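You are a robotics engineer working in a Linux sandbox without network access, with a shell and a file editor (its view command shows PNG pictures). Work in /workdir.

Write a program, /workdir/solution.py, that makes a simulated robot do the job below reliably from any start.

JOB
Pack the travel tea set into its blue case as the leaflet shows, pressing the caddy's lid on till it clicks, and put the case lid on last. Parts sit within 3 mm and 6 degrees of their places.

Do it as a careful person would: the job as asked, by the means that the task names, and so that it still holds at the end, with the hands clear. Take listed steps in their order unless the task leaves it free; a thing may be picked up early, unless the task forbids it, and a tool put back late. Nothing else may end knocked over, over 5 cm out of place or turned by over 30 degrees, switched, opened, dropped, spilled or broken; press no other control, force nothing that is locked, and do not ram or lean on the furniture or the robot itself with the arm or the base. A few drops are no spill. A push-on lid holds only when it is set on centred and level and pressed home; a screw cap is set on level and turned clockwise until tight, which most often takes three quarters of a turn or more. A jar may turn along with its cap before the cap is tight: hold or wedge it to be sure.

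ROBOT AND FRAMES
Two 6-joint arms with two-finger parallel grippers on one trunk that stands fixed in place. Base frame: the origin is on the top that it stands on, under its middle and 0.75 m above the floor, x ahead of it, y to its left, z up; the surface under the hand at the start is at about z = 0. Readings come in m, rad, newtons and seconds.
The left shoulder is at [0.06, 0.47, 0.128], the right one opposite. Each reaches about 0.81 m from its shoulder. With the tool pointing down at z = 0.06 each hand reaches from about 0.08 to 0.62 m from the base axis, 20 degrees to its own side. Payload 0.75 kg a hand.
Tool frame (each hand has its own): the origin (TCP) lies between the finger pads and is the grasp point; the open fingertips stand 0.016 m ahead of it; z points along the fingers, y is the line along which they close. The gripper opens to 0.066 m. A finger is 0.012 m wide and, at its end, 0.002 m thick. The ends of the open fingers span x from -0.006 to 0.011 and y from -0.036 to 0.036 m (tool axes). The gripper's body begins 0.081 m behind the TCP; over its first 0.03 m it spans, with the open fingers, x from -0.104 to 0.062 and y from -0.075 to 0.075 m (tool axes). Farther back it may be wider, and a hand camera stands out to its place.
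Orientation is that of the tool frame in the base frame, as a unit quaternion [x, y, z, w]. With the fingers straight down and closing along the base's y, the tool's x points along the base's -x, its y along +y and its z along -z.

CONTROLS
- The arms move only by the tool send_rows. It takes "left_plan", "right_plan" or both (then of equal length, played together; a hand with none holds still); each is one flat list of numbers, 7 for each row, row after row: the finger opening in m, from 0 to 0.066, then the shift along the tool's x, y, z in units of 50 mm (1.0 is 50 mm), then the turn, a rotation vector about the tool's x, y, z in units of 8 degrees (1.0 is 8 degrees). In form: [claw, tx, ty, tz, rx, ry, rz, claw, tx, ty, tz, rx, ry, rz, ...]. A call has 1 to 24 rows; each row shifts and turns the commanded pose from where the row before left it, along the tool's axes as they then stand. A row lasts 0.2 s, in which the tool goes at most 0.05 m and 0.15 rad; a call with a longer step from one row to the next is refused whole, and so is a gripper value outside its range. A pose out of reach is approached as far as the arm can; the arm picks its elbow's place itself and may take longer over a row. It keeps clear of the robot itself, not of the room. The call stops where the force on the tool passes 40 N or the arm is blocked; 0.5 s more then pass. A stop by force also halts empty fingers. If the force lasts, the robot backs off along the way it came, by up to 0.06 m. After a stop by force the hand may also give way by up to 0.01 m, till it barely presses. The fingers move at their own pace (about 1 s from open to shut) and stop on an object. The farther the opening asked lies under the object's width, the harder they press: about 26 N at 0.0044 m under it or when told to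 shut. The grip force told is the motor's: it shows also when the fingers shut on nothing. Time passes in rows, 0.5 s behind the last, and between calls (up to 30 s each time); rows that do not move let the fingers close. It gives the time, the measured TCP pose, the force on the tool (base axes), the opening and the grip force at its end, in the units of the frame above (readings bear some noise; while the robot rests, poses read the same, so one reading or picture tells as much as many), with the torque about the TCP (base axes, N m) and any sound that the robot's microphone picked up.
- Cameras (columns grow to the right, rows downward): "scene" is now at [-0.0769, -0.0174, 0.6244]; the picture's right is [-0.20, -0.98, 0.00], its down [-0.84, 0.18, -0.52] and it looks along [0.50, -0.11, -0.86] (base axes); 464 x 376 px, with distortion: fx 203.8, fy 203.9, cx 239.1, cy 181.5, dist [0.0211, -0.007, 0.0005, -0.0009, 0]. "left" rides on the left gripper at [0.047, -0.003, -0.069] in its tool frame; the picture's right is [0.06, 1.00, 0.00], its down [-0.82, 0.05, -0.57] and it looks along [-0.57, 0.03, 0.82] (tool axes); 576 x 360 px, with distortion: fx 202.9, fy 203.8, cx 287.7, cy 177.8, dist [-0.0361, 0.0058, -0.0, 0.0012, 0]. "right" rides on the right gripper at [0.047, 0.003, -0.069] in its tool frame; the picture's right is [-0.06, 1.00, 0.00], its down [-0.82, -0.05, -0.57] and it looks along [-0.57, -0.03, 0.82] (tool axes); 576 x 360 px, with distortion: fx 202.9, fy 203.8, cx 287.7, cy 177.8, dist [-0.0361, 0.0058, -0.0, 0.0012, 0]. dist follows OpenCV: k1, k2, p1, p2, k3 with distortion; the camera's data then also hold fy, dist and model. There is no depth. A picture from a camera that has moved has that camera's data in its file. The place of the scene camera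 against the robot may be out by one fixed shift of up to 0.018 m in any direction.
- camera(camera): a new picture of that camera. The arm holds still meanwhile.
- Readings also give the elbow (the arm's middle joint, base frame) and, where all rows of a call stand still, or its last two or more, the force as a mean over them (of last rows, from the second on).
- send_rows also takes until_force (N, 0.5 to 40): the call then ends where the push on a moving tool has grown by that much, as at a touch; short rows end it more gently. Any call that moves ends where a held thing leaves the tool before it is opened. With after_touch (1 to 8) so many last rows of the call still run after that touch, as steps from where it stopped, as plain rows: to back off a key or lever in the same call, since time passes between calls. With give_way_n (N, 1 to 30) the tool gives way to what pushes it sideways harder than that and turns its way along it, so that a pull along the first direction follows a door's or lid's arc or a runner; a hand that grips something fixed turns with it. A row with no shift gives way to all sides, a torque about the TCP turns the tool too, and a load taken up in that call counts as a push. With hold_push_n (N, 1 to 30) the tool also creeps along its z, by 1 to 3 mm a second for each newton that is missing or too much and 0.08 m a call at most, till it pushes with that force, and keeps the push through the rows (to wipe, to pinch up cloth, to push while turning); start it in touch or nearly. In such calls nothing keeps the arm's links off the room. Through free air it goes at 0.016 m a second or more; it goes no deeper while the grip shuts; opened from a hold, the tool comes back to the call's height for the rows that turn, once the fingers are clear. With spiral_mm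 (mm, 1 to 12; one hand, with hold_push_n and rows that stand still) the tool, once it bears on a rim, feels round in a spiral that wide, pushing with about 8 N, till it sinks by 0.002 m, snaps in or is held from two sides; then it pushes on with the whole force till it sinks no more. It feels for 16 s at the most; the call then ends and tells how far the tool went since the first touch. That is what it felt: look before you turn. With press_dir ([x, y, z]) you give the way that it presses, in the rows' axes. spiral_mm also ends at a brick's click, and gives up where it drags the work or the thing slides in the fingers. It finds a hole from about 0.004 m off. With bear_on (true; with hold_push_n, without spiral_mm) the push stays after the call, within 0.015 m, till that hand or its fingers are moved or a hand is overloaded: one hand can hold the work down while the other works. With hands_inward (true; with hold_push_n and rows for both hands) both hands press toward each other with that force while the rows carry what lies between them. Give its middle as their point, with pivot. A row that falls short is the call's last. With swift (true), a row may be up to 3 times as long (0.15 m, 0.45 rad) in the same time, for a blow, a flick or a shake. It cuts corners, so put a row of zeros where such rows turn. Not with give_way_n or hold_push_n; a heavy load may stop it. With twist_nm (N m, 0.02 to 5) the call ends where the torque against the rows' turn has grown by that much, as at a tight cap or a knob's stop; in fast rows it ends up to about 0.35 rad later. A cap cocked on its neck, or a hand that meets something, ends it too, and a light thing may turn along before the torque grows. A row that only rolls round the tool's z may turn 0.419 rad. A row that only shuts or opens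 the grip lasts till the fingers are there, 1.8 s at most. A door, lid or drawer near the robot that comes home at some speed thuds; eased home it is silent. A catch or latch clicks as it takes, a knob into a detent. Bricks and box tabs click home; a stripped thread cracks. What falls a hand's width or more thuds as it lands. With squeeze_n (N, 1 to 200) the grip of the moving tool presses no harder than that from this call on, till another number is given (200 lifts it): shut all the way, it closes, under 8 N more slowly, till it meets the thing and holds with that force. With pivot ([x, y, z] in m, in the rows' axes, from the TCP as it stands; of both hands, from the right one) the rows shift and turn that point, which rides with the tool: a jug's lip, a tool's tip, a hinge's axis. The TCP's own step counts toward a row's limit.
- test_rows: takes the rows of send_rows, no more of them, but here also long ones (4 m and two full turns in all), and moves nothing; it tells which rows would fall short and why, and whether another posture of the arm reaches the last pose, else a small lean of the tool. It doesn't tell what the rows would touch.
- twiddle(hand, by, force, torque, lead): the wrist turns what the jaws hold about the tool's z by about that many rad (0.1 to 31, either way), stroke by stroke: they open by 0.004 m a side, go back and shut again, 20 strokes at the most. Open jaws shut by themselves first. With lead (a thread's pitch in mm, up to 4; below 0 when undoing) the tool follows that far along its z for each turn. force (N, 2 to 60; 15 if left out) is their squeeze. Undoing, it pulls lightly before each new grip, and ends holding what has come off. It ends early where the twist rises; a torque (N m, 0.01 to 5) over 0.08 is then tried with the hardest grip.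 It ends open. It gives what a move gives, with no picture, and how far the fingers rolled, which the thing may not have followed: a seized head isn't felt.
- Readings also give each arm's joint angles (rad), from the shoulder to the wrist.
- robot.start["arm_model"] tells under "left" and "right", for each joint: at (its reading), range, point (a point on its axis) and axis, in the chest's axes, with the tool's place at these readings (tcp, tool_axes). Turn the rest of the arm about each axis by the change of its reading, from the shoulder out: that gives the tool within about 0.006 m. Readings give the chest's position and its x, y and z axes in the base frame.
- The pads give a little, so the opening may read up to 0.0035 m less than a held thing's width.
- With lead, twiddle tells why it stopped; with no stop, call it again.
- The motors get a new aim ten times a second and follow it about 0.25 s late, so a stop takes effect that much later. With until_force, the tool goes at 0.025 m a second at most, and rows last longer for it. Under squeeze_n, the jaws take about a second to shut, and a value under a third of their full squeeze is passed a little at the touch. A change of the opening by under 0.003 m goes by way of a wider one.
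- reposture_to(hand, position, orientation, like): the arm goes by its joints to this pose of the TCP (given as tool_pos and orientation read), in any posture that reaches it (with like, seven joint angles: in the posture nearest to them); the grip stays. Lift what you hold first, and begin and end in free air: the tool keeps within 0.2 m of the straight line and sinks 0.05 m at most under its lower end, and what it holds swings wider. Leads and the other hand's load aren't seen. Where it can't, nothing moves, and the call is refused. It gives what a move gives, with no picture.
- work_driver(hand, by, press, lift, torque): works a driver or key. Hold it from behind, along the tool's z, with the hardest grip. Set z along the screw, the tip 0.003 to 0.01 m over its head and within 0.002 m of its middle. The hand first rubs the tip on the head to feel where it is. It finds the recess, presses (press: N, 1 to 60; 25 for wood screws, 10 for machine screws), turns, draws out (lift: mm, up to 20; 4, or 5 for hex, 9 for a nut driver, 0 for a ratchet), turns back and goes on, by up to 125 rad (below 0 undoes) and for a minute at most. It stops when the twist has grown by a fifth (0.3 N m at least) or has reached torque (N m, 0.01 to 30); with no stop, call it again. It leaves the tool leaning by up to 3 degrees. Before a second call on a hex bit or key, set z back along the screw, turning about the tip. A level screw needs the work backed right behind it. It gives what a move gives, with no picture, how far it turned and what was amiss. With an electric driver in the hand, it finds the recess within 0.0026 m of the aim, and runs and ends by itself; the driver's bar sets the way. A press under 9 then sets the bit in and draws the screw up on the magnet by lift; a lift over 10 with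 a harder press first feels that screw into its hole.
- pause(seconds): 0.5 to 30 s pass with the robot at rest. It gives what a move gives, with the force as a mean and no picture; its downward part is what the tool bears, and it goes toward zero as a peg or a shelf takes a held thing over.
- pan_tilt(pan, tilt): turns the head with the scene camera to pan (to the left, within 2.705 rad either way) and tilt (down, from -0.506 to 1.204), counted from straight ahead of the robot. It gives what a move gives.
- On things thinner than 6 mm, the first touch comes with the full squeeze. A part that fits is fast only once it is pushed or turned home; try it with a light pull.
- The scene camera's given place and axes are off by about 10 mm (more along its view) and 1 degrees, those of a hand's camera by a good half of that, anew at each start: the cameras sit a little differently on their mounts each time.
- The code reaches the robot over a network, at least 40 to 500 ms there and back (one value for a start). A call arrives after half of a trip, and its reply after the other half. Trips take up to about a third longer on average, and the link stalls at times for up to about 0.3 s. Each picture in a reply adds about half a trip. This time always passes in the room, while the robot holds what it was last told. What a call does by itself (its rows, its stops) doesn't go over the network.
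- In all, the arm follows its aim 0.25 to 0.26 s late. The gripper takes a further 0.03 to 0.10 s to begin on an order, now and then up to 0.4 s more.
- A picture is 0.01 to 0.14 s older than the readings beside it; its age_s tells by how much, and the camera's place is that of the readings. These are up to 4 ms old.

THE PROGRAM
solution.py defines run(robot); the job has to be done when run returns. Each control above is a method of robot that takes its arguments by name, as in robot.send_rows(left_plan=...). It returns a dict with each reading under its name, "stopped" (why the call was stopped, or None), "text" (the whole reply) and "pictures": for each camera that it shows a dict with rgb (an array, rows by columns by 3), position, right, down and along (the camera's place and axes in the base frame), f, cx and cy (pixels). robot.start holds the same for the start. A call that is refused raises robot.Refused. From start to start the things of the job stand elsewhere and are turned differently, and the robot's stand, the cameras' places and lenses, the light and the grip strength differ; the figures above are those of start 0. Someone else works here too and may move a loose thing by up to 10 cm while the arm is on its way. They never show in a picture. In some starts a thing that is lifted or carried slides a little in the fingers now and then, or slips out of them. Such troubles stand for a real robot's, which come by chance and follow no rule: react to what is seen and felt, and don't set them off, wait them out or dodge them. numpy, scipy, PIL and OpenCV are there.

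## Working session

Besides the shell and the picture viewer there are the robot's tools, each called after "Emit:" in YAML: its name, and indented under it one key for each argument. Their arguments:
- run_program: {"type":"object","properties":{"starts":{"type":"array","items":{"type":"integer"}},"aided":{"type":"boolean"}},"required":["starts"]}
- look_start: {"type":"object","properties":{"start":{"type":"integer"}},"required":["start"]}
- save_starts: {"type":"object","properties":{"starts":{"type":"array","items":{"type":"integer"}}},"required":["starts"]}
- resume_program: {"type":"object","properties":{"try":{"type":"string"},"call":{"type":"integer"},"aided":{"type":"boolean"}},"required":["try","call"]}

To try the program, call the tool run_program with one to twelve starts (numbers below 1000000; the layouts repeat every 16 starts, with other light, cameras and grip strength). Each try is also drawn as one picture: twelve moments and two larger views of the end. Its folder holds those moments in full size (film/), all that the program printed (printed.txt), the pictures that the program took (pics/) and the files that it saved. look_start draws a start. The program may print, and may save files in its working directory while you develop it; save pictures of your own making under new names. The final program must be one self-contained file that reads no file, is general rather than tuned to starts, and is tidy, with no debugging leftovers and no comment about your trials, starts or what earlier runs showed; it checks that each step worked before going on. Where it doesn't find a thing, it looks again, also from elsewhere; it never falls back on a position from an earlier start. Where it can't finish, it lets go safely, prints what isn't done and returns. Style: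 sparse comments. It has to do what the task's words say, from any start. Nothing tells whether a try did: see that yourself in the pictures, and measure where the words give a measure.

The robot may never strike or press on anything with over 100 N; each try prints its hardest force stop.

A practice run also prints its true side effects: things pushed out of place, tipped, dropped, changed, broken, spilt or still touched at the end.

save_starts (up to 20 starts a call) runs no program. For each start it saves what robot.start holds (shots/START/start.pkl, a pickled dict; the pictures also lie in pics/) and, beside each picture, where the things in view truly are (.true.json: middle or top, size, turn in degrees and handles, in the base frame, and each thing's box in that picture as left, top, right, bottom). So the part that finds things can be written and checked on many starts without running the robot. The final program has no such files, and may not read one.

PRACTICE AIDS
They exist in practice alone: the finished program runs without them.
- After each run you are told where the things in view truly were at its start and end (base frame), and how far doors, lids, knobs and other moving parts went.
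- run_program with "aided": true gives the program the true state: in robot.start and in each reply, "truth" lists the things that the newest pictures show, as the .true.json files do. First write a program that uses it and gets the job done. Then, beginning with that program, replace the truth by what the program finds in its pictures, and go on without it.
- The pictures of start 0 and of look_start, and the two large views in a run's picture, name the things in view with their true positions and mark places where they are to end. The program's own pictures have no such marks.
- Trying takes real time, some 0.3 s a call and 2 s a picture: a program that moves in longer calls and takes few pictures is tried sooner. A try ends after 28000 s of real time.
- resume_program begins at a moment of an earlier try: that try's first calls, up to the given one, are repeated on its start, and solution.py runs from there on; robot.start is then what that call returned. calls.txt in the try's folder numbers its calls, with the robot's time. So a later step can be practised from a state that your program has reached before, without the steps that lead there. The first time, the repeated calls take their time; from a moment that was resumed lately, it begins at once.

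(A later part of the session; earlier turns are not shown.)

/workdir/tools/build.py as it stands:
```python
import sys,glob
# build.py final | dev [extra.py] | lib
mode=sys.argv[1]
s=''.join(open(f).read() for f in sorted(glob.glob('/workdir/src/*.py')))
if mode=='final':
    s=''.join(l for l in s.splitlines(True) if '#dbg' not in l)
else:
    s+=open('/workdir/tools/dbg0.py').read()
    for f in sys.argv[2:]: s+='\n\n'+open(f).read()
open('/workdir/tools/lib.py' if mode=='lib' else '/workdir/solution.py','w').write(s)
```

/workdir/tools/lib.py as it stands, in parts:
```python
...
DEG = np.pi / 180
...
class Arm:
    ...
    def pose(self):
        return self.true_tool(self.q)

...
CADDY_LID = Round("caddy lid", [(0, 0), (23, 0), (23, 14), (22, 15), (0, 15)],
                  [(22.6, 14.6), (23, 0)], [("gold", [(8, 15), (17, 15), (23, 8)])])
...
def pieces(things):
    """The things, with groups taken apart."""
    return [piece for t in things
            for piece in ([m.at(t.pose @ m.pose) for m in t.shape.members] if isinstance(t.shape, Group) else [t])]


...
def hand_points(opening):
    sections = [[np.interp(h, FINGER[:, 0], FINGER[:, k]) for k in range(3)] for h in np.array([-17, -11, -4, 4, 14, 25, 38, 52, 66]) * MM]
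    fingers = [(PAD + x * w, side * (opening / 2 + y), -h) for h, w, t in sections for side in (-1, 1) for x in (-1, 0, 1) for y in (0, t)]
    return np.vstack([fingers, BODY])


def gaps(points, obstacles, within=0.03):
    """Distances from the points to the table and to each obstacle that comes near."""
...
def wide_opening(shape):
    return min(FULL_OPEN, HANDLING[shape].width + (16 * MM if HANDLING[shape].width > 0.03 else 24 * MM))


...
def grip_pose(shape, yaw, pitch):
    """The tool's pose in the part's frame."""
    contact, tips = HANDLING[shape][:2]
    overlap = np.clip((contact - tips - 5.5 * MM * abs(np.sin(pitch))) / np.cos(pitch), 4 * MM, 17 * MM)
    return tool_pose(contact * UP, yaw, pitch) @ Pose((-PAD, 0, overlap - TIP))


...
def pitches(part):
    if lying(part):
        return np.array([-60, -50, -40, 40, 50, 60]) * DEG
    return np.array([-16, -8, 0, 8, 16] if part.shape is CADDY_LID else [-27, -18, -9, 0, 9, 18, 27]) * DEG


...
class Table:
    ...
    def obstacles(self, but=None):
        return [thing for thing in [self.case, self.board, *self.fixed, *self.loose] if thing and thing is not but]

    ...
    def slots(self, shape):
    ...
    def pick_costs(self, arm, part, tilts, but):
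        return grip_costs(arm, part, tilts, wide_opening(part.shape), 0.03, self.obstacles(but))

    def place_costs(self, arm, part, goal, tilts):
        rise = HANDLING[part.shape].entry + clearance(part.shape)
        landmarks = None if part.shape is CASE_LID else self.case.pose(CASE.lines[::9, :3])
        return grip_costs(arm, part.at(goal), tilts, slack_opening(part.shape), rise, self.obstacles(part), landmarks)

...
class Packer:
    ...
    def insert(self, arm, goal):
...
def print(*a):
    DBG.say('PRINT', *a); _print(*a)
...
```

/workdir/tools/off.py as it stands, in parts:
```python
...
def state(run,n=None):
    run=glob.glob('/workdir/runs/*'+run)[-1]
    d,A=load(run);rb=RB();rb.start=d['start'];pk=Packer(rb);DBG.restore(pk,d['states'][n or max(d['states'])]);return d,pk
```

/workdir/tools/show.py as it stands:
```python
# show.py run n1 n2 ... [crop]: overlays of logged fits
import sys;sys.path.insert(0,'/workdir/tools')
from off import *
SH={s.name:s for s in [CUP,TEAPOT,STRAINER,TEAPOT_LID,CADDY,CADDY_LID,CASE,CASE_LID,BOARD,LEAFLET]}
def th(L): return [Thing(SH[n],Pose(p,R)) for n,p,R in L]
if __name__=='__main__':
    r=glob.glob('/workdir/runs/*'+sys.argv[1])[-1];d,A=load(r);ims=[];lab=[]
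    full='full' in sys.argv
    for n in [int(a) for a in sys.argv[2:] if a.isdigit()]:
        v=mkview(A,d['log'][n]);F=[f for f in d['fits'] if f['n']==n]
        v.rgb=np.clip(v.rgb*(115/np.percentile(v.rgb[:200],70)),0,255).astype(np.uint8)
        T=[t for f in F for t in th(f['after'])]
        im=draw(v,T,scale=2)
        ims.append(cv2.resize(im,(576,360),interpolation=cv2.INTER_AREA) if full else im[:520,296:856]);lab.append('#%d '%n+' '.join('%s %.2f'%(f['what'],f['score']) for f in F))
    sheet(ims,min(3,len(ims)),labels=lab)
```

```bash
cd /workdir && cat src/40_vision.py src/45_search.py src/50_calib.py
```

```text
# ---------------------------------------------------------------- vision

BOARD_TOP = 0.009
SURE = 0.25
RESTING = (0.01, 0.01, 0.004, 0.2, 0.2, 0.2)
SIGHT_STEPS = np.r_[np.arange(1.5, 30, 1.5), np.arange(30, 200, 2.5)] * MM


def in_sight(points, view, things):
    """Which points the picture shows, with the fingers and these things in the way."""
    seen = view.shows(view.project(points))
    rays = unit(view.pose.p - points)
    for thing in pieces(things):
        offset = thing.middle - points
        along = (offset * rays).sum(1)
        bound = thing.shape.bound
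        near = np.flatnonzero(seen & (along > -bound) & ((offset ** 2).sum(1) - along ** 2 < bound ** 2))
        if len(near):
            steps = np.maximum(along[near] - bound, 0)[:, None] + SIGHT_STEPS[SIGHT_STEPS < 2 * bound]
            seen[near] = thing.distance(points[near, None] + steps[..., None] * rays[near, None]).min(1) > -0.7 * MM
    return seen


def outline(thing, view, others, lines=None):
    """The thing's visible edge points, their pixels and the edges' normals in the picture."""
    edges = (lines or thing.shape.edges)(thing.pose.inv()(view.pose.p))
    points, tangents = thing.pose(edges[:, :3]), edges[:, 3:] @ thing.pose.R.T
    seen = in_sight(points, view, [thing, *others])
    points, tangents = points[seen], tangents[seen]
    uv = view.project(points)
    along = unit(view.project(points + 1e-4 * tangents) - uv)
    return points, uv, np.stack([-along[:, 1], along[:, 0]], -1)


def doubled(n):
    return np.stack([n[..., 0] ** 2 - n[..., 1] ** 2, 2 * n[..., 0] * n[..., 1]], -1)


def edge_offsets(view, uv, normals, reach):
    """How far along each normal the nearest clear edge lies, and how clear it is (0 to 1)."""
    s = np.arange(-reach - 1.5, reach + 1.6, 0.5)
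    profile = sample(view.light, uv[:, None] + normals[:, None] * s[:, None])
    (slope, contrast), s = steepness(profile[:, 2:], profile[:, :-2]), s[1:-1]
    clarity = contrast ** 2 / (contrast ** 2 + view.grain ** 2)
    peaks = (slope[:, 1:-1] >= slope[:, 2:]) & (slope[:, 1:-1] >= slope[:, :-2])
    merit = peaks * (clarity * contrast ** 0.3 * np.exp(-(s / reach) ** 2))[:, 1:-1]
    i, k = np.arange(len(uv)), merit.argmax(1) + 1
    a, b, c = slope[i, k - 1], slope[i, k], slope[i, k + 1]
    offsets = s[k] + np.clip(0.25 * (a - c) / np.minimum(a - 2 * b + c, -1e-9), -0.25, 0.25)
    facing = (sample(view.edge_map, uv + normals * offsets[:, None]) * doubled(normals)).sum(1)
    return offsets, clarity[i, k] * peaks[i, k - 1] * ramp(facing / (0.01 + clarity[i, k]), 0.0, 0.4)


def fit(thing, views, others=(), spread=(0.02, 0.02, 0.02, 0.4, 0.4, 0.4), reaches=(6, 4, 3, 2, 1.5, 1.5), play=0.6):
    """Draws the shape onto the edges in the views. Each view may be off by about play pixels."""
    start, middle = thing.pose, thing.middle
    prior = np.diag(np.r_[1 / np.array(spread, float) ** 2, np.full(2 * len(views), 1 / play ** 2)])
    x = np.zeros(len(prior))
    for reach in reaches:
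        J, offsets, weights = [], [], []
        for k, view in enumerate(views):
            points, uv, normals = outline(thing, view, others)
            if len(points):
                gain = np.stack([((view.project(points + 1e-5 * e) - uv) * normals).sum(1) / 1e-5 for e in np.eye(3)], -1)
                offset, clarity = edge_offsets(view, uv + x[6 + 2 * k:8 + 2 * k], normals, reach)
                rows = np.zeros((len(points), len(x)))
                rows[:, :3], rows[:, 3:6], rows[:, 6 + 2 * k:8 + 2 * k] = gain, np.cross(points - thing.middle, gain), normals
                J.append(rows), offsets.append(offset), weights.append(clarity)
        if not J:
            return Thing(thing.shape, start)
        J, offsets, weights = np.vstack(J), np.concatenate(offsets), np.concatenate(weights)
        step = np.zeros(len(x))
        for _ in range(4):
            misfit = offsets - J @ step
            robust = weights / (1 + (misfit / (0.25 * reach + 0.1)) ** 2) / (0.5 + 0.25 * reach) ** 2
            information = J.T * robust @ J
            step = np.linalg.solve(information + prior, J.T * robust @ offsets - prior @ x)
        x += step
        R = rot(x[3:6]) @ start.R
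        thing = thing.at(Pose(middle + x[:3] - R @ thing.shape.middle, R))
    thing.support = weights @ np.exp(-((offsets - J @ step) / 0.6) ** 2)
    thing.score = thing.support / (len(weights) + 10)
    thing.covariance = np.linalg.inv(information + prior)[:6, :6]
    return thing


TURNS = np.arange(0, 360, 2) * DEG


def grid(radius, step):
    g = np.arange(-int(radius / step), int(radius / step) + 1) * step
    offsets = np.stack(np.meshgrid(g, g, [0.0]), -1).reshape(-1, 3)
    return offsets[norm(offsets, axis=1) <= radius + 1e-9]


def colour_match(thing, views, others, offsets=np.zeros((1, 3))):
    total, count = np.zeros(len(offsets)), 0.0
    for view in views:
        for colour, spots in thing.shape.paint:
            points = thing.pose(spots)
            points = points[in_sight(points, view, [thing, *others])]
            if len(points):
                total += sample(view.colours[colour], view.project(points + offsets[:, None])).sum(1) / len(spots)
                count += len(points) / len(spots)
    return total / (count + 0.05)


def edge_match(thing, views, others, offsets=np.zeros((1, 3)), lines=None):
    total, count = np.zeros(len(offsets)), 10
    for view in views:
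        points, _, n = outline(thing, view, others, lines)
        if len(points):
            total += (sample(view.edge_map, view.project(points + offsets[:, None])) * doubled(n)).sum((1, 2))
            count += len(points)
    return total / count


def best_views(thing, views, others, count=4):
    """The views that show most of the thing from nearest."""
    points = thing.hull[::7]
    shares = [in_sight(points, view, others).mean() for view in views]
    ranked = sorted(zip(shares, views), key=lambda sv: -sv[0] ** 2 / norm(sv[1].pose.p - thing.middle))
    return [view for share, view in ranked[:count] if share > 0.25]


def resting(shape, spot, R, level):
    """The pose with this turn that has the part's top over the spot and its lowest point that high above it."""
    pose = Pose(-R @ (shape.middle if abs(R[2, 2]) < 0.5 else 2 * shape.middle), R)
    return pose.shifted(spot + (level - pose(shape.hull)[:, 2].min()) * UP)


def postures(shape, spot):
    """Ways to rest: upright on the table or the board, leaning on the board's edge, or fallen over."""
    if shape is CASE_LID:
        return [resting(shape, spot, rot_z(a), 6 * MM) for a in np.arange(0, 180, 6) * DEG]
    poses = [resting(shape, spot, np.eye(3), level) for level in (0, BOARD_TOP)]
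    poses += [resting(shape, spot, rot(19 * DEG * way), 0) for way in RING[::5]]
    if shape.height > shape.radius * 1.5:
        poses += [resting(shape, spot, rot(np.pi / 2 * way), BOARD_TOP / 2) for way in RING[::2]]
    return poses


def likely_spots(shape, views, others, places, count):
    """The places where the shape's colours, and for round parts their rims, gather in the views."""
    colour, weight, weights = np.zeros(len(places)), np.full(len(places), 0.5), []
    for view in views:
        seen = in_sight(places + shape.height * UP, view, others) / (0.1 + norm(places - view.pose.p, axis=1)) ** 2 / 6
        values = [sample(view.colours[name], view.project(places[:, None] + spots[::2] + 5 * MM * UP)).mean(1) for name, spots in shape.paint]
        colour, weight = colour + seen * (values[0] if shape is CASE_LID else np.max(values, 0)), weight + seen
        weights.append(seen)
    merit = colour / weight
    keep = np.flatnonzero(merit > 0.2)
    places, merit = places[keep], merit[keep]
    if shape is not CASE_LID and len(keep):
        rim, rims = shape.top[::2] + 5 * MM * UP, np.zeros(len(keep))
        for view, seen in zip(views, weights):
            uv = view.project(places[:, None] + rim)
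            along = unit(np.roll(uv, 1, 1) - np.roll(uv, -1, 1))
            rims -= seen[keep] * (sample(cv2.GaussianBlur(view.edge_map, (0, 0), 1.2), uv) * doubled(along)).sum(2).mean(1)
        merit *= 0.03 + np.maximum(rims / weight[keep], 0)
    spots = []
    while len(spots) < count and merit.any():
        spots.append(places[merit.argmax()])
        merit[(norm(places - spots[-1], axis=1) < 0.85 * shape.bound) & (places[:, 2] == spots[-1][2])] = 0
    return spots


def judge(thing, views, others):
    """Sets the thing's score from its edges, its colours and how it rests."""
    low = thing.hull[:, 2].min()
    afloat = max(min([low - BOARD_TOP] + [o.distance(thing.hull).min() for o in others if isinstance(o.shape, Group)]), -low, 0)
    thing.score *= np.sqrt(ramp(colour_match(thing, views, others)[0], 0.1, 0.75)) * ramp(afloat, 9 * MM, 3 * MM)
    return thing


def identify(shape, spot, views, others):
    """The best fit of the shape about this spot."""
    poses = postures(shape, spot)
    views = best_views(Thing(shape, poses[0]), views, others)
    offsets = grid(0.05, 6 * MM) if shape is CASE_LID else grid(0.016, 2.5 * MM)
    ranked = []
    for pose in poses:
        thing = Thing(shape, pose)
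        merit = edge_match(thing, views, others, offsets) + (3 if shape is CASE_LID else 0.4) * colour_match(thing, views, others, offsets)
        ranked.append((merit.max(), thing.at(pose.shifted(offsets[merit.argmax()]))))
    chosen = {max(ranked[:2], key=lambda entry: entry[0])[1], *(t for _, t in sorted(ranked, key=lambda entry: -entry[0])[:2])}
    reaches = (12, 9, 6, 4, 3, 2, 1.5) if shape is CASE_LID else (4, 3, 2, 2, 1.5, 1.5)
    return max((judge(fit(thing, views, others, RESTING, reaches), views, others) for thing in chosen), key=lambda t: t.score)


def lying(thing):
    return thing.pose.tilt > 40 * DEG


def spun(thing, angle):
    return thing.at(thing.pose @ upright(0, 0, 0, angle))


def silhouettes(view, clouds):
    mask = np.zeros(view.rgb.shape[:2], np.uint8)
    for points in clouds:
        if view.pose.inv()(points)[:, 2].min() > 0.01:
            cv2.fillConvexPoly(mask, cv2.convexHull(np.clip(view.project(points), -3000, 3000).round().astype(np.int32)), 1)
    return cv2.dilate(mask, np.ones((3, 3), np.uint8))


def spout_merit(pot, views, others):
    """For each turn, how well the spout's edges and its colour beside the body show."""
    root, tip, radius = Teapot.SPOUT
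    probes = np.vstack([tip + t * (root - tip) + 0.7 * radius * RING[::10] for t in (0, 0.15, 0.3)])
    points = np.array([spun(pot, a).pose(probes) for a in TURNS])
    mint = [pot.pose(TEAPOT.body)] + [o.hull for o in pieces(others) if o.shape in (CUP, TEAPOT_LID)]
    total, weight = np.zeros(len(TURNS)), np.full(len(TURNS), 4.0)
    for view in views:
        uv = view.project(points)
        w = in_sight(points.reshape(-1, 3), view, others).reshape(uv.shape[:2]) * (1 - sample(silhouettes(view, mint), uv))
        w = w * 0.2 / norm(view.pose.p - pot.middle)
        total, weight = total + (w * sample(view.colours["mint"], uv)).sum(1), weight + w.sum(1)
    return total / weight + [edge_match(spun(pot, a), views, others, lines=TEAPOT.spout_edges)[0] for a in TURNS]


def label_merit(caddy, views, others):
    """For each turn, how well a pale label on that side of the red caddy fits."""
    ways = np.stack([np.cos(TURNS), np.sin(TURNS), 0 * TURNS], -1)
    evidence, weight = np.zeros(len(TURNS)), np.full(len(TURNS), 0.3)
    for view, height in product(views, (30 * MM, 35 * MM, 40 * MM)):
        points = caddy.pose(ways * CADDY.radius + height * UP)
        rays = view.pose.p - points
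        facing = (unit(rays) * (ways @ caddy.pose.R.T)).sum(1)
        w = in_sight(points, view, others) * ramp(facing, 0.08, 0.4) * 0.2 / norm(rays, axis=1)
        evidence, weight = evidence + w * (1 - 2 * sample(view.colours["red"], view.project(points))), weight + w
    return np.where(np.abs(wrap(TURNS[:, None] - TURNS)) < 63 * DEG, 1, -1) @ (evidence / weight) / 25


def oriented(thing, views, others):
    """Turns the teapot's x axis to its spout and the caddy's to its label."""
    if thing.shape not in (TEAPOT, CADDY):
        return thing
    views = best_views(thing, views, others, 6)
    merit = (spout_merit if thing.shape is TEAPOT else label_merit)(thing, views, others)
    DBG.merit = merit #dbg
    good = TURNS[merit > merit.max() - 0.15]
    best = TURNS[merit.argmax()] if thing.shape is TEAPOT else np.angle(np.exp(1j * good).sum())
    thing = spun(thing, best)
    thing.doubt = np.abs(wrap(good - best)).max()
    return fit(thing, views, others, RESTING, (2, 1.5, 1.5)) if thing.shape is TEAPOT and views else thing


def search(wanted, views, others, places):
    """Finds as many of the wanted shapes as it can; the best fit wins each place."""
    wanted, candidates, found = list(wanted), [], []
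    for shape in dict.fromkeys(wanted):
        rivals = sum(other.paint[0][0] == shape.paint[0][0] for other in wanted)
        candidates += [identify(shape, spot, views, others) for spot in likely_spots(shape, views, others, places, 2 * rivals + 3)]
    DBG.cands = candidates #dbg
    for thing in sorted(candidates, key=lambda t: -t.score):
        free = all(other.distance(thing.hull).min() > -3 * MM and (other.shape is CASE or norm(other.middle - thing.middle) > 0.03)
                   for other in pieces([*found, *others]))
        if thing.shape in wanted and thing.score > SURE and free:
            wanted.remove(thing.shape)
            found.append(thing)
    return found


def find_flat(guess, views, others, turn=12):
    """Slides and turns the board, the leaflet or the case over the table till it matches."""
    views, offsets, best = best_views(guess, views, others, 8), grid(0.13, 6 * MM), (-1, None)
    for yaw in np.arange(-turn, turn + 1, 4) * DEG:
        thing = guess.at(Pose(guess.pose.p, rot_z(yaw) @ guess.pose.R))
        merit = colour_match(thing, views, others, offsets)
        if merit.max() > best[0]:
            best = merit.max(), thing.at(thing.pose.shifted(offsets[merit.argmax()]))
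    return fit(best[1], views, others, (0.01, 0.01, 0.001, 0.003, 0.003, 0.05), (7, 5, 4, 3, 2, 1.5))


# ---------------------------------------------------------------- calibration

CASE_TOP = 0.037


def spot_case(view, centre, radius, yaws):
    """Coarse search for the six dark pockets."""
    light = cv2.GaussianBlur(np.log(view.rgb[..., :2].mean(2).astype(np.float32) + 8), (0, 0), 1.5)
    probes = np.array([np.vstack([circle(0.3 * r, -0.01, x, y)[::10, :3], circle(r + 6 * MM, 0, x, y)[::5, :3]])
                       for x, y, r in Case.POCKETS])
    offsets, best = grid(radius, 6 * MM), (-np.inf, None)
    for yaw in yaws:
        pose = upright(centre[0], centre[1], CASE_TOP, yaw)
        uv = view.project(pose(probes) + offsets[:, None, None])
        seen, values = view.shows(uv), sample(light, uv)
        contrast = np.clip(np.sort(values[..., 4:], -1)[..., 2] - values[..., :4].mean(-1), -0.7, 0.9)
        scores = np.where(seen[..., :4].all(-1) & (seen[..., 4:].sum(-1) > 5), contrast, 0.2).sum(1)
        if scores.max() > best[0]:
            best = scores.max(), pose.shifted(offsets[scores.argmax()])
    return best[1]


def fit_case(view, guess):
    case = fit(Thing(CASE, guess), [view], spread=(0.02, 0.02, 0.02, 0.07, 0.07, 0.1), reaches=(10, 8, 6, 4, 3, 2, 1.5, 1.5), play=0.01)
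    return case if case.score > 0.42 and case.support > 90 else None


def calibrate(sightings):
    """Fits the arms' hidden errors, and the case's place, to (view, case as seen in it) pairs."""
    arms = list({view.arm: None for view, _ in sightings})
    measured = []
    for view, case in sightings:
        lever = np.eye(6)
        lever[:3, 3:] = np.cross(np.eye(3), case.pose.p - view.pose.p).T
        noise = case.covariance + lever * np.repeat([0.35 * MM, 0.0016], 3) ** 2 @ lever.T
        measured.append((view, case.pose, np.linalg.inv(np.linalg.cholesky(noise))))

    def residuals(x):
        case = upright(x[0], x[1], CASE_TOP, x[2])
        fitted = dict(zip(arms, x[3:].reshape(-1, 18) * CALIBRATION_SPREAD))
        out = [x[3:]]
        for view, seen, whiten in measured:
            c = fitted[view.arm]
            camera = view.arm.true_tool(view.q, c) @ view.arm.true_mount(c)
            out.append(whiten @ (view.pose @ camera.inv() @ case).minus(seen))
        return np.concatenate(out)

    first = sightings[0][1].pose
    x = np.r_[first.p[:2], first.yaw, np.concatenate([arm.calibration / CALIBRATION_SPREAD for arm in arms])]
    x = least_squares(residuals, x, x_scale="jac", max_nfev=10).x
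    x = least_squares(residuals, x, x_scale="jac", loss="cauchy", f_scale=3, max_nfev=20).x
    DBG.res = residuals(x)[len(x) - 3:].reshape(-1, 6) #dbg
    for arm, c in zip(arms, x[3:].reshape(-1, 18)):
        arm.calibration = c * CALIBRATION_SPREAD
        tops = [(view, case, case.pose(CASE.paint[1][1])) for view, case in sightings if view.arm is arm]
        arm.beige = np.median(np.vstack([sample(view.tints, view.project(top))[in_sight(top, view, [])] for view, _, top in tops]), 0)
    return upright(x[0], x[1], CASE_TOP, x[2])


def first_sight_of_case(views):
    for view in views:
        coarse = spot_case(view, view.pose.p, 0.25, np.arange(-40, 41, 8) * DEG)
        case = fit_case(view, spot_case(view, coarse.p, 0.02, coarse.yaw + np.arange(-6, 7, 3) * DEG))
        if case:
            return case.pose
    return None


def calibrate_on(views, guess):
    """Calibrates on these pictures, first from rough sightings, then from close ones. Gives the case's pose."""
    for rough in (True, False):
        near = [spot_case(view, guess.p, 0.05, guess.yaw + np.arange(-8, 9, 4) * DEG) if rough else guess for view in views]
        sightings = [(view, case) for view, case in zip(views, map(fit_case, views, near)) if case]
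        if not sightings:
            raise Trouble("the case is not to be seen")
        guess = calibrate(sightings)
        for view in views:
            view.place()
    DBG.say('calibrated', len(sightings), np.abs(DBG.res).max()) #dbg
    return guess
```

```bash
cd /workdir && cat src/30_shapes.py
```

```text
# ---------------------------------------------------------------- shapes

ANGLES = np.arange(40) * 2 * np.pi / 40
RING = np.stack([np.cos(ANGLES), np.sin(ANGLES), 0 * ANGLES], -1)
AROUND = np.cross(UP, RING)


def circle(r, z, x=0.0, y=0.0):
    return np.c_[RING * r + [x, y, z], AROUND]


def segment(a, b, spacing=4 * MM):
    a, b = np.asarray(a, float), np.asarray(b, float)
    count = int(norm(b - a) / spacing + 0.77) or 1
    return np.c_[a + (np.arange(count)[:, None] + 0.5) / count * (b - a), np.tile(unit(b - a), (count, 1))]


def rectangle(half, z, spacing=8 * MM):
    ends = [(sx * half[0], sy * half[1], z) for sx, sy in ((1, 1), (-1, 1), (-1, -1), (1, -1), (1, 1))]
    return np.vstack([segment(a, b, spacing) for a, b in zip(ends, ends[1:])])


def corners(half, bottom, top, spacing):
    return np.vstack([segment((x, y, bottom), (x, y, top), spacing) for x in (-half[0], half[0]) for y in (-half[1], half[1])])


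def rod_edges(a, b, radius, eye):
    side = radius * unit(np.cross(b - a, eye - a))
    return np.vstack([segment(a + s, b + s, 3 * MM) for s in (side, -side)])


def rod_distance(points, a, b, radius):
    along = np.clip((points - a) @ (b - a) / norm(b - a) ** 2, 0, 1)
    return norm(points - a - along[..., None] * (b - a), axis=-1) - radius


def box_distance(points, half, bottom, top):
    d = np.abs(points - [0, 0, (top + bottom) / 2]) - [half[0], half[1], (top - bottom) / 2]
    return norm(np.maximum(d, 0), axis=-1) + np.minimum(d.max(-1), 0)


class Round:
    """A turned part; its origin is the middle of its base. Measures are (radius, height) in mm."""

    def __init__(self, name, section, rings, paint):
        self.name = name
        self.section = np.array(section, float) * MM
        self.radius, self.height = self.section.max(0)
        self.middle = UP * self.height / 2
        self.bound = np.hypot(self.radius, self.height / 2)
        self.rings = np.vstack([circle(r * MM, z * MM) for r, z in rings])
        self.top, self.foot = self.rings[:len(RING), :3], self.radius * RING[::5]
        self.paint = [(colour, np.vstack([circle(r * MM, z * MM)[::3, :3] for r, z in at])) for colour, at in paint]
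        self.hull = np.vstack([circle(r, z)[::2, :3] for r, z in self.section if r > 0])
        r, z = np.meshgrid(np.arange(0, 70, 0.25), np.arange(-40, 110, 0.25), indexing="ij")
        body = np.zeros(r.shape, np.uint8)
        cv2.fillPoly(body, [np.round((np.array(section)[:, ::-1] + [40, 0]) * 4).astype(np.int32)], 1)
        self.table = (cv2.distanceTransform(1 - body, cv2.DIST_L2, 5) - cv2.distanceTransform(body, cv2.DIST_L2, 5)) * MM / 4

    def edges(self, eye):
        out = [self.rings]
        for (r0, z0), (r1, z1) in zip(self.section, self.section[1:]):
            if z1 - z0 > 4 * MM:
                cosine = (r0 + (r1 - r0) / (z1 - z0) * (eye[2] - z0)) / max(np.hypot(*eye[:2]), 1e-6)
                for sign in (-1, 1) if abs(cosine) < 0.95 else ():
                    way = rot_z(np.arctan2(eye[1], eye[0]) + sign * np.arccos(cosine))[:, 0]
                    out.append(segment(r0 * way + z0 * UP, r1 * way + z1 * UP))
        return np.vstack(out)

    def distance(self, points):
        i = np.hypot(points[..., 0], points[..., 1]) * 4000
        j = points[..., 2] * 4000 + 160
        ic, jc = np.minimum(i, 279), np.clip(j, 0, 599)
        return self.table[(ic + 0.5).astype(int), (jc + 0.5).astype(int)] + np.hypot(i - ic, j - jc) / 4000


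class Teapot(Round):
    """The spout points along x."""
    SPOUT = np.array([28.0, 0, 34]) * MM, np.array([38.5, 0, 54]) * MM, 3.5 * MM

    def __init__(self, *args):
        super().__init__(*args)
        self.bound += 12 * MM
        self.body, self.hull = self.hull, np.vstack([self.hull, self.SPOUT[1] + 3.5 * MM * RING[::5]])

    def spout_edges(self, eye):
        root, tip, radius = self.SPOUT
        mouth = circle(radius, 0)[::3].reshape(-1, 2, 3) @ rot(lean(unit(tip - root))).T + [tip, 0 * tip]
        return np.vstack([rod_edges(root, tip, radius, eye), mouth.reshape(-1, 6)])

    def edges(self, eye):
        return np.vstack([super().edges(eye), self.spout_edges(eye)])

    def distance(self, points):
        return np.minimum(super().distance(points), rod_distance(points, *self.SPOUT))


class Case:
    """The origin is the middle of the insert's top; y runs along the case."""
    name = "case"
    POCKETS = np.array([[31.2, 66.3, 29.7], [35.1, -70.1, 23.7], [36.1, -4.9, 22.2],
                        [-37.1, 66.3, 22.2], [-37.1, -2.9, 22.2], [-37.1, -70.1, 22.2]]) * MM
    INSERT, BASE = np.array([69.4, 103.6]) * MM, np.array([74, 108]) * MM
    FLOOR, LEDGE, BOTTOM = -19.6 * MM, -10.2 * MM, -28 * MM
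    middle, bound = np.zeros(3), 0.135

    def __init__(self):
        rims = [circle(r, z, x, y) for x, y, r in self.POCKETS for z in (0, self.FLOOR)]
        self.lines = np.vstack(rims + [rectangle(self.INSERT, 0), rectangle(self.INSERT, self.LEDGE), rectangle(self.BASE, self.BOTTOM),
                                       corners(self.BASE, self.BOTTOM + 2 * MM, self.LEDGE - 2 * MM, 1.5 * MM)])
        self.hull = np.vstack([rectangle(self.BASE, self.BOTTOM), rectangle(self.INSERT, 0)])[:, :3]
        grid = np.array([(x, y, 0) for x in np.linspace(-0.063, 0.063, 9) for y in np.linspace(-0.097, 0.097, 13)])
        self.paint = [("dark", np.vstack([circle(r / 2, self.FLOOR, x, y)[::4, :3] for x, y, r in self.POCKETS])),
                      ("beige", grid[self.distance(grid - [0, 0, 5 * MM]) < -4 * MM])]

    def edges(self, eye):
        return self.lines

    def distance(self, points):
        d = np.minimum(box_distance(points, self.INSERT, self.BOTTOM, 0), box_distance(points, self.BASE, self.BOTTOM, self.LEDGE))
        for x, y, r in self.POCKETS:
            d = np.maximum(d, np.minimum(r - np.hypot(points[..., 0] - x, points[..., 1] - y), points[..., 2] - self.FLOOR))
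        return d


class CaseLid:
    """The origin is the middle of its open underside; the handle runs along y."""
    name = "case lid"
    HALF, TOP, BAR_HEIGHT, BAR_HALF, BAR_RADIUS = Case.BASE, 86.8 * MM, 112.6 * MM, 38 * MM, 6 * MM
    middle, bound, height = UP * 0.055, 0.145, 0.119

    def __init__(self):
        self.lines = np.vstack([rectangle(self.HALF, 0, 0.012), rectangle(self.HALF, self.TOP), corners(self.HALF, 0, self.TOP, 3 * MM)])
        self.bar = np.array([0, -self.BAR_HALF, self.BAR_HEIGHT]), np.array([0, self.BAR_HALF, self.BAR_HEIGHT]), self.BAR_RADIUS
        self.hull, self.foot = self.lines[:, :3], rectangle(self.HALF, 0, 0.07)[:, :3]
        self.paint = [("blue", np.vstack([rectangle(self.HALF * s, z, 0.03)[:, :3] for s, z in ((0.85, self.TOP), (0.55, self.TOP), (1, 0.045))])),
                      ("not blue", rectangle(self.HALF + 0.015, 0, 0.03)[:, :3]),
                      ("tan", segment(*self.bar[:2])[:, :3] + self.BAR_RADIUS * UP)]

    def edges(self, eye):
        return np.vstack([self.lines, rod_edges(*self.bar, eye)])

    def distance(self, points):
        return np.minimum(box_distance(points, self.HALF, 0, self.TOP), rod_distance(points, *self.bar))


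class Slab:
    """A flat board; the origin is the middle of its face."""
    middle = np.zeros(3)

    def __init__(self, name, half, thickness, colour):
        self.name, self.half, self.thickness = name, np.array(half), thickness
        self.bound = norm(half)
        self.lines = rectangle(self.half, 0, 0.012)
        self.hull = self.lines[:, :3]
        self.paint = [(colour, rectangle(self.half - 0.008, 0, 0.04)[:, :3]),
                      ("not " + colour, rectangle(self.half + 0.012, 0, 0.04)[:, :3])]

    def edges(self, eye):
        return self.lines

    def distance(self, points):
        return box_distance(points, self.half, -self.thickness, 0)


class Post:
    """A part of the robot's own body."""

    def __init__(self, a, b, radius):
        self.rod = np.array(a, float), np.array(b, float), radius
        self.middle, self.bound = (self.rod[0] + b) / 2, norm(self.rod[0] - b) / 2 + radius

    def distance(self, points):
        return rod_distance(points, *self.rod)


class Group:
    """The case with what is packed in it; the members' poses are in the case's frame."""
    name, middle, bound, hull = "case", np.zeros(3), 0.15, Case().hull

    def __init__(self, members):
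        self.members = members
        self.paint = [(colour, m.pose(spots)) for m in members for colour, spots in m.shape.paint]

    def edges(self, eye):
        parts = [(m.pose, m.shape.edges(m.pose.inv()(eye))) for m in self.members]
        return np.vstack([np.c_[pose(e[:, :3]), e[:, 3:] @ pose.R.T] for pose, e in parts])

    def distance(self, points):
        return np.min([m.distance(points) for m in self.members], 0)


CUP = Round("cup", [(0, 0), (18, 0), (20.3, 5), (22.5, 40), (19.5, 40), (16.5, 4), (0, 4)],
            [(22.5, 40), (19.5, 40), (20.3, 5)], [("mint", [(21, 40), (22, 33)])])
TEAPOT = Teapot("teapot", [(0, 0), (26, 0), (28.4, 4), (28.5, 40), (26, 56), (23, 56), (22.5, 3.6), (0, 3.6)],
                [(26, 56), (23, 56), (28.3, 3.8)], [("mint", [(24.5, 56), (27.2, 48)])])
STRAINER = Round("strainer", [(0, 0), (20.5, 0), (21, 36), (25.5, 36), (25.5, 47), (23.5, 47), (23.5, 37), (20, 37), (19.5, 2), (0, 2)],
                 [(25.5, 47), (23.5, 47), (25.5, 36), (20.5, 1.5)], [("steel", [(24.5, 47), (21.5, 37), (20, 25), (10, 2)])])
TEAPOT_LID = Round("teapot lid", [(0, 0), (21.5, 0), (21.5, 7), (26, 7), (26, 9.5), (7, 12.5), (7.9, 24.7), (5.8, 27), (0, 27)],
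                   [(26, 9.5), (7.9, 24.7), (5.8, 27)], [("mint", [(22, 10.2), (14, 11.4), (3, 27)])])
CADDY = Round("caddy", [(0, 0), (22.5, 0), (22.5, 52), (20.5, 52), (20.5, 62), (0, 62)],
              [(19.4, 62), (20.5, 52), (22.5, 52), (22.5, 0.5)], [("red", [(22.5, 8), (22.5, 25), (22.5, 47)]), ("tea", [(8, 62), (15, 62)])])
CADDY_LID = Round("caddy lid", [(0, 0), (23, 0), (23, 14), (22, 15), (0, 15)],
                  [(22.6, 14.6), (23, 0)], [("gold", [(8, 15), (17, 15), (23, 8)])])
CASE, CASE_LID = Case(), CaseLid()
BOARD = Slab("board", (0.145, 0.32), 0.009, "beige")
LEAFLET = Slab("leaflet", (0.153, 0.21), 0.02, "paper")


class Thing:
    """A shape at a pose. Doubt is how far its turn about its own axis may be off."""

    def __init__(self, shape, pose, score=0.0, doubt=0.0):
        self.shape, self.pose, self.score, self.doubt = shape, pose, score, doubt
        self.support, self.covariance = 0.0, None

    def at(self, pose):
        return Thing(self.shape, pose, self.score, self.doubt)

    @property
    def middle(self):
        return self.pose(self.shape.middle)

    @property
    def hull(self):
        return self.pose(self.shape.hull)

    def distance(self, points):
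        return self.shape.distance((points - self.pose.p) @ self.pose.R)


def pieces(things):
    """The things, with groups taken apart."""
    return [piece for t in things
            for piece in ([m.at(t.pose @ m.pose) for m in t.shape.members] if isinstance(t.shape, Group) else [t])]
```

```bash
cd /workdir && cat > /tmp/t1.py <<'EOF'
import sys;sys.path.insert(0,'/workdir/tools')
from off import *
for r in ['015_start0','015_start6','015_start8','015_start12']:
    d,pk=state(r);T=pk.table
    part=[t for t in T.loose if t.shape is CADDY_LID][0]
    print(r,part.pose.p*1000,part.pose.tilt/DEG, 'case',T.case.pose.p*1000,T.case.pose.yaw/DEG)
    slot=T.slots(CADDY_LID)[0]
    for a in pk.arms:
        pc=T.pick_costs(a,part,pitches(part),part);pl=T.place_costs(a,part,T.case.pose@slot,pitches(part))
        print(a.name,'pick',np.isfinite(pc).sum(),pc.min(),'place',np.isfinite(pl).sum(),pl.min())
    tool=part.pose@grip_pose(CADDY_LID,0,0)
    print(gaps(tool(hand_points(wide_opening(CADDY_LID))),T.obstacles(part))*1000, [(o.shape.name if hasattr(o.shape,'name') else 'post') for o in pieces(T.obstacles(part))], T.board.pose.p*1000)
EOF
python3 /tmp/t1.py
```

```text
015_start0 [212.5 -78.1   8.2] 0.0 case [355.7 -32.3  37.0] 0.07281705583851636
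right pick 0 inf place 109 1.9831038996690455
left pick 0 inf place 0 inf
[ 10.7  55.1  -4.1 146.9 164.6] ['case', 'teapot', 'strainer', 'teapot lid', 'cup', 'cup', 'cup', 'cup', 'caddy', 'board', 'post', 'post', 'post', 'post', 'leaflet', 'case lid'] [305.2 -72.0  14.8]
015_start6 [ 228.4 -188.4    8.2] 0.0 case [343.9 -92.8  37.0] -0.3676726638237466
right pick 0 inf place 112 1.9831038996690455
left pick 0 inf place 0 inf
[ 10.7  29.1  35.5  -2.5 219.8 144.8  52.1] ['case', 'teapot', 'strainer', 'teapot lid', 'cup', 'cup', 'cup', 'cup', 'caddy', 'board', 'post', 'post', 'post', 'post', 'leaflet', 'case lid'] [ 298.6 -122.6   13.1]
015_start8 [226.4  12.0   8.3] 0.0 case [365.0  -3.4  37.0] -1.0633947594371829
right pick 0 inf place 102 1.9831038996690455
left pick 0 inf place 0 inf
[ 10.8  50.1  -4.2 151.5 155.0] ['case', 'teapot', 'strainer', 'teapot lid', 'cup', 'cup', 'cup', 'cup', 'caddy', 'board', 'post', 'post', 'post', 'post', 'leaflet', 'case lid'] [308.0 -21.3  14.9]
015_start12 [ 228.6 -105.6    8.6] 0.0 case [355.9 -18.3  37.0] 2.026927857402257
right pick 0 inf place 111 1.9831038996690455
left pick 0 inf place 0 inf
[ 11.1  41.1  -2.5 172.3 146.0] ['case', 'teapot', 'strainer', 'teapot lid', 'cup', 'cup', 'cup', 'cup', 'caddy', 'board', 'post', 'post', 'post', 'post', 'leaflet', 'case lid'] [298.7 -74.8  13.6]
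```

```bash
cd /workdir && grep -v "   down" runs/015_start7/debug.txt | cut -c1-220 | sed -n '/PLAN cup/,$p' | head -90
```

```text
 206 PLAN cup at [ 140.3 -174.0    4.5] tilt 14 right cost 1.5 pitch 0 yaw 119->121 direct
 216   #34 look cup s=0.68 n=86 [0.1 1.0 0.9] [-0.2 -0.5 -0.1]
 217   #35 look cup s=0.67 n=165 [ 0.0  0.2 -0.1] [-0.3 -0.1 -0.1]
 225   grasp error [ 0.1 -0.4 -1.4] width 42.90 33.10
 226   #36 hand cup s=0.61 n=57 [ 0.3 -0.7  0.6] [-0.5  0.2 -0.1] [ 3.0 -0.2  3.1]
 230   #37 hand cup s=0.62 n=58 [-0.0 -0.0 -0.1] [-0.1  0.1  0.0] [ 2.9 -0.2  3.2]
 230   #37 case case s=0.50 n=143 [-0.1 -0.9 -0.3] [ 0.0  0.3 -0.2]
 233   hover error [ 1.9 -3.0 -3.2 -0.4  0.1 -0.5]
 233   #38 hand cup s=0.65 n=60 [-0.4  0.7 -0.2] [ 2.4  1.3 -0.0] [ 2.9 -0.2  3.4]
 233   #38 case case s=0.46 n=147 [ 0.1 -0.4  0.4] [-0.0  0.2 -0.2]
 236   hover error [0.1 0.6 1.9 0.0 0.0 0.2]
 240   left 11.92
 241   #39 hand cup s=0.68 n=58 [-0.7  1.3  0.7] [ 6.3  3.6 -0.0] [ 3.7 -0.1  2.9]
 241   #39 case case s=0.49 n=145 [0.8 1.2 0.2] [ 0.0  0.2 -0.0]
 243   hover error [ 0.8  0.0  0.5 -0.3 -0.4  0.2]
 243   #40 hand cup s=0.65 n=44 [-0.0  0.1 -0.2] [0.3 0.1 0.0] [ 3.7 -0.1  3.1]
 243   #40 case case s=0.50 n=161 [0.9 1.3 0.0] [-0.0  0.3 -0.0]
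 243   hover error [ 0.7 -0.2  0.4 -0.1 -0.4  0.1]
 249   left 6.49
 250   #41 hand cup s=0.54 n=34 [-1.9  3.0  0.2] [12.6  7.9 -0.1] [ 4.6 -0.1  3.7]
 250   #41 case case s=0.50 n=159 [1.7 3.0 0.3] [0.1 0.4 0.2]
 255   hover error [-0.4 -1.1 -6.8 -0.7  0.3 -0.1]
 255   #42 hand cup s=0.55 n=35 [-0.3  0.5 -0.1] [ 2.1  1.1 -0.0] [ 4.8 -0.1  3.8]
 255   #42 case case s=0.58 n=166 [1.4 2.5 0.0] [-0.0  0.2  0.2]
 257   hover error [-0.9 -0.2  0.0 -0.1  0.1  0.1]
 262   left 5.55
 264   #43 hand cup s=0.65 n=44 [-2.3  4.2  0.5] [17.7 10.3  0.0] [ 5.9 -0.2  5.1]
 264   #43 case case s=0.59 n=171 [1.9 4.2 0.2] [-0.0  0.0  0.4]
 269   hover error [ 1.9  0.4  6.2  6.1 -4.0  6.2]
 269   #44 hand cup s=0.60 n=40 [-0.2  0.0  0.2] [0.2 0.5 0.1] [ 6.0 -0.1  5.0]
 269   #44 case case s=0.52 n=147 [-0.5 -0.2 -0.1] [-0.3 -0.1 -0.0]
 273   hover error [ 0.6 -0.9  7.3  6.1 -4.1  6.1]
 276   left 31.40
 292   spiral [ 1.2  0.6 30.5] [ 1.2 -0.5 10.1]
 293   #45 hand cup s=0.65 n=45 [ 0.0  0.0 -0.1] [-0.1 -0.2 -0.0] [ 5.9 -0.1  5.0]
 293   #45 case case s=0.47 n=124 [-0.2  0.7  0.1] [-0.1 -0.0  0.1]
 298   hover error [ 1.2 -1.2  5.1  6.0 -3.9  6.1]
 298   #46 hand cup s=0.67 n=59 [-0.6  0.5  0.8] [1.5 1.4 0.2] [ 6.4 -0.1  4.4]
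 298   #46 case case s=0.48 n=129 [-0.2  0.8 -0.0] [ 0.1 -0.0  0.1]
 302   hover error [ 2.2 -1.2  7.7  5.7 -4.1  6.0]
 304    TEXT stops so far: 1, the hardest at 40 N | stopped in row 6 (right hand): the force on the tool passed its limit at 40 N (the readings are from after the stop); the commanded pose is now the measured one
 304   left 31.59
 311    TEXT stops so far: 1, the hardest at 40 N | stopped in row 10 (right hand): it sank and bears again, or is held from two sides; the commanded pose is now the measured one
 311   spiral [ 6.8 -4.5 23.3] [2.0 7.5 9.0]
 312    TEXT stops so far: 1, the hardest at 40 N
 312   #47 hand cup s=0.67 n=59 [ 0.3 -0.0 -0.2] [-0.1 -0.8 -0.1] [ 6.3 -0.1  4.5]
 312   #47 case case s=0.45 n=113 [-0.1  2.9  0.1] [0.1 0.1 0.2]
 313    TEXT stops so far: 1, the hardest at 40 N
 314    TEXT stops so far: 1, the hardest at 40 N
 315    TEXT stops so far: 1, the hardest at 40 N
 316    TEXT stops so far: 1, the hardest at 40 N
 316   hover error [ 1.9  0.5  7.3  6.7 -3.9  7.4]
 316   #48 hand cup s=0.65 n=57 [ 0.0 -0.0 -0.0] [-0.1 -0.0 -0.0] [ 6.2 -0.1  4.5]
 316   #48 case case s=0.47 n=128 [0.3 3.4 0.0] [-0.1  0.1  0.2]
 318    TEXT stops so far: 1, the hardest at 40 N
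 319    TEXT stops so far: 1, the hardest at 40 N
 320    TEXT stops so far: 1, the hardest at 40 N
 321    TEXT stops so far: 1, the hardest at 40 N
 321   hover error [ 1.7  0.0  7.0  6.6 -4.3  6.7]
 323    TEXT stops so far: 2, the hardest at 40 N | stopped in row 5 (right hand): the force on the tool passed its limit at 40 N (the readings are from after the stop); the commanded pose is now the measured one
 323   left 30.87
 340    TEXT stops so far: 2, the hardest at 40 N
 340   spiral [ 4.6  2.4 27.9] [-0.5 -0.7  9.8]
 341    TEXT stops so far: 2, the hardest at 40 N
 341 PRINT the cup does not go in
 341 PRINT the right arm finds no clear way
 341 PRINT the right arm finds no clear way
 341 PRINT the right arm finds no clear way
 341 PRINT the right arm finds no clear way
 341 PRINT the right arm finds no clear way
 341 PRINT the right arm finds no clear way
 341 PRINT the right arm finds no clear way
 341 PRINT the right arm finds no clear way
 341 PRINT the right arm finds no clear way
 341 PRINT the right arm finds no clear way
 341 PRINT the right arm finds no clear way
 341 PRINT the right arm finds no clear way
 341 PRINT Not packed: cup, cup, cup, cup, caddy, caddy lid, case lid
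 341 PRINT real 1072 s, cpu 78 s, 49 pictures, 167 calls, t=341
```

```bash
cd /workdir && cat runs/015_start7/debug.txt | cut -c1-160 | sed -n '/PLAN cup/,$p' | sed -n 12,52p; python3 tools/show.py 015_start7 37 38 39 41 43 45
```

```text
 233   #38 case case s=0.46 n=147 [ 0.1 -0.4  0.4] [-0.0  0.2 -0.2]
 236   hover error [0.1 0.6 1.9 0.0 0.0 0.2]
 238    down 15.96 [ 0.9 -0.1 17.3] [4.8 4.5 9.6]
 239    down 7.98 [ 3.0 -0.9 14.9] [ 1.3 -2.1 11.0]
 240   left 11.92
 241   #39 hand cup s=0.68 n=58 [-0.7  1.3  0.7] [ 6.3  3.6 -0.0] [ 3.7 -0.1  2.9]
 241   #39 case case s=0.49 n=145 [0.8 1.2 0.2] [ 0.0  0.2 -0.0]
 243   hover error [ 0.8  0.0  0.5 -0.3 -0.4  0.2]
 243   #40 hand cup s=0.65 n=44 [-0.0  0.1 -0.2] [0.3 0.1 0.0] [ 3.7 -0.1  3.1]
 243   #40 case case s=0.50 n=161 [0.9 1.3 0.0] [-0.0  0.3 -0.0]
 243   hover error [ 0.7 -0.2  0.4 -0.1 -0.4  0.1]
 245    down 14.95 [ 1.7 -1.5 16.2] [5.0 5.6 6.3]
 246    down 7.47 [ 3.3 -4.3 12.9] [3.2 2.5 8.9]
 248    down 0.00 [ 5.0 -5.1  9.5] [-1.8 -5.3 11.3]
 249   left 6.49
 250   #41 hand cup s=0.54 n=34 [-1.9  3.0  0.2] [12.6  7.9 -0.1] [ 4.6 -0.1  3.7]
 250   #41 case case s=0.50 n=159 [1.7 3.0 0.3] [0.1 0.4 0.2]
 255   hover error [-0.4 -1.1 -6.8 -0.7  0.3 -0.1]
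 255   #42 hand cup s=0.55 n=35 [-0.3  0.5 -0.1] [ 2.1  1.1 -0.0] [ 4.8 -0.1  3.8]
 255   #42 case case s=0.58 n=166 [1.4 2.5 0.0] [-0.0  0.2  0.2]
 257   hover error [-0.9 -0.2  0.0 -0.1  0.1  0.1]
 258    down 14.69 [ 0.4  0.4 20.0] [4.8 9.5 3.5]
 260    down 7.35 [ 4.9 -4.9  9.8] [3.9 6.8 7.9]
 261    down 0.00 [ 4.8 -5.4  8.5] [ 5.2  6.4 12.9]
 262   left 5.55
 264   #43 hand cup s=0.65 n=44 [-2.3  4.2  0.5] [17.7 10.3  0.0] [ 5.9 -0.2  5.1]
 264   #43 case case s=0.59 n=171 [1.9 4.2 0.2] [-0.0  0.0  0.4]
 269   hover error [ 1.9  0.4  6.2  6.1 -4.0  6.2]
 269   #44 hand cup s=0.60 n=40 [-0.2  0.0  0.2] [0.2 0.5 0.1] [ 6.0 -0.1  5.0]
 269   #44 case case s=0.52 n=147 [-0.5 -0.2 -0.1] [-0.3 -0.1 -0.0]
 273   hover error [ 0.6 -0.9  7.3  6.1 -4.1  6.1]
 275    down 19.56 [ 0.1 -0.3 34.4] [-2.1 -4.1 16.9]
 276   left 31.40
 292   spiral [ 1.2  0.6 30.5] [ 1.2 -0.5 10.1]
 293   #45 hand cup s=0.65 n=45 [ 0.0  0.0 -0.1] [-0.1 -0.2 -0.0] [ 5.9 -0.1  5.0]
 293   #45 case case s=0.47 n=124 [-0.2  0.7  0.1] [-0.1 -0.0  0.1]
 298   hover error [ 1.2 -1.2  5.1  6.0 -3.9  6.1]
 298   #46 hand cup s=0.67 n=59 [-0.6  0.5  0.8] [1.5 1.4 0.2] [ 6.4 -0.1  4.4]
 298   #46 case case s=0.48 n=129 [-0.2  0.8 -0.0] [ 0.1 -0.0  0.1]
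 302   hover error [ 2.2 -1.2  7.7  5.7 -4.1  6.0]
 304    TEXT stops so far: 1, the hardest at 40 N | stopped in row 6 (right hand): the force on the tool passed its limit at 40 N (the readings are from after t
```

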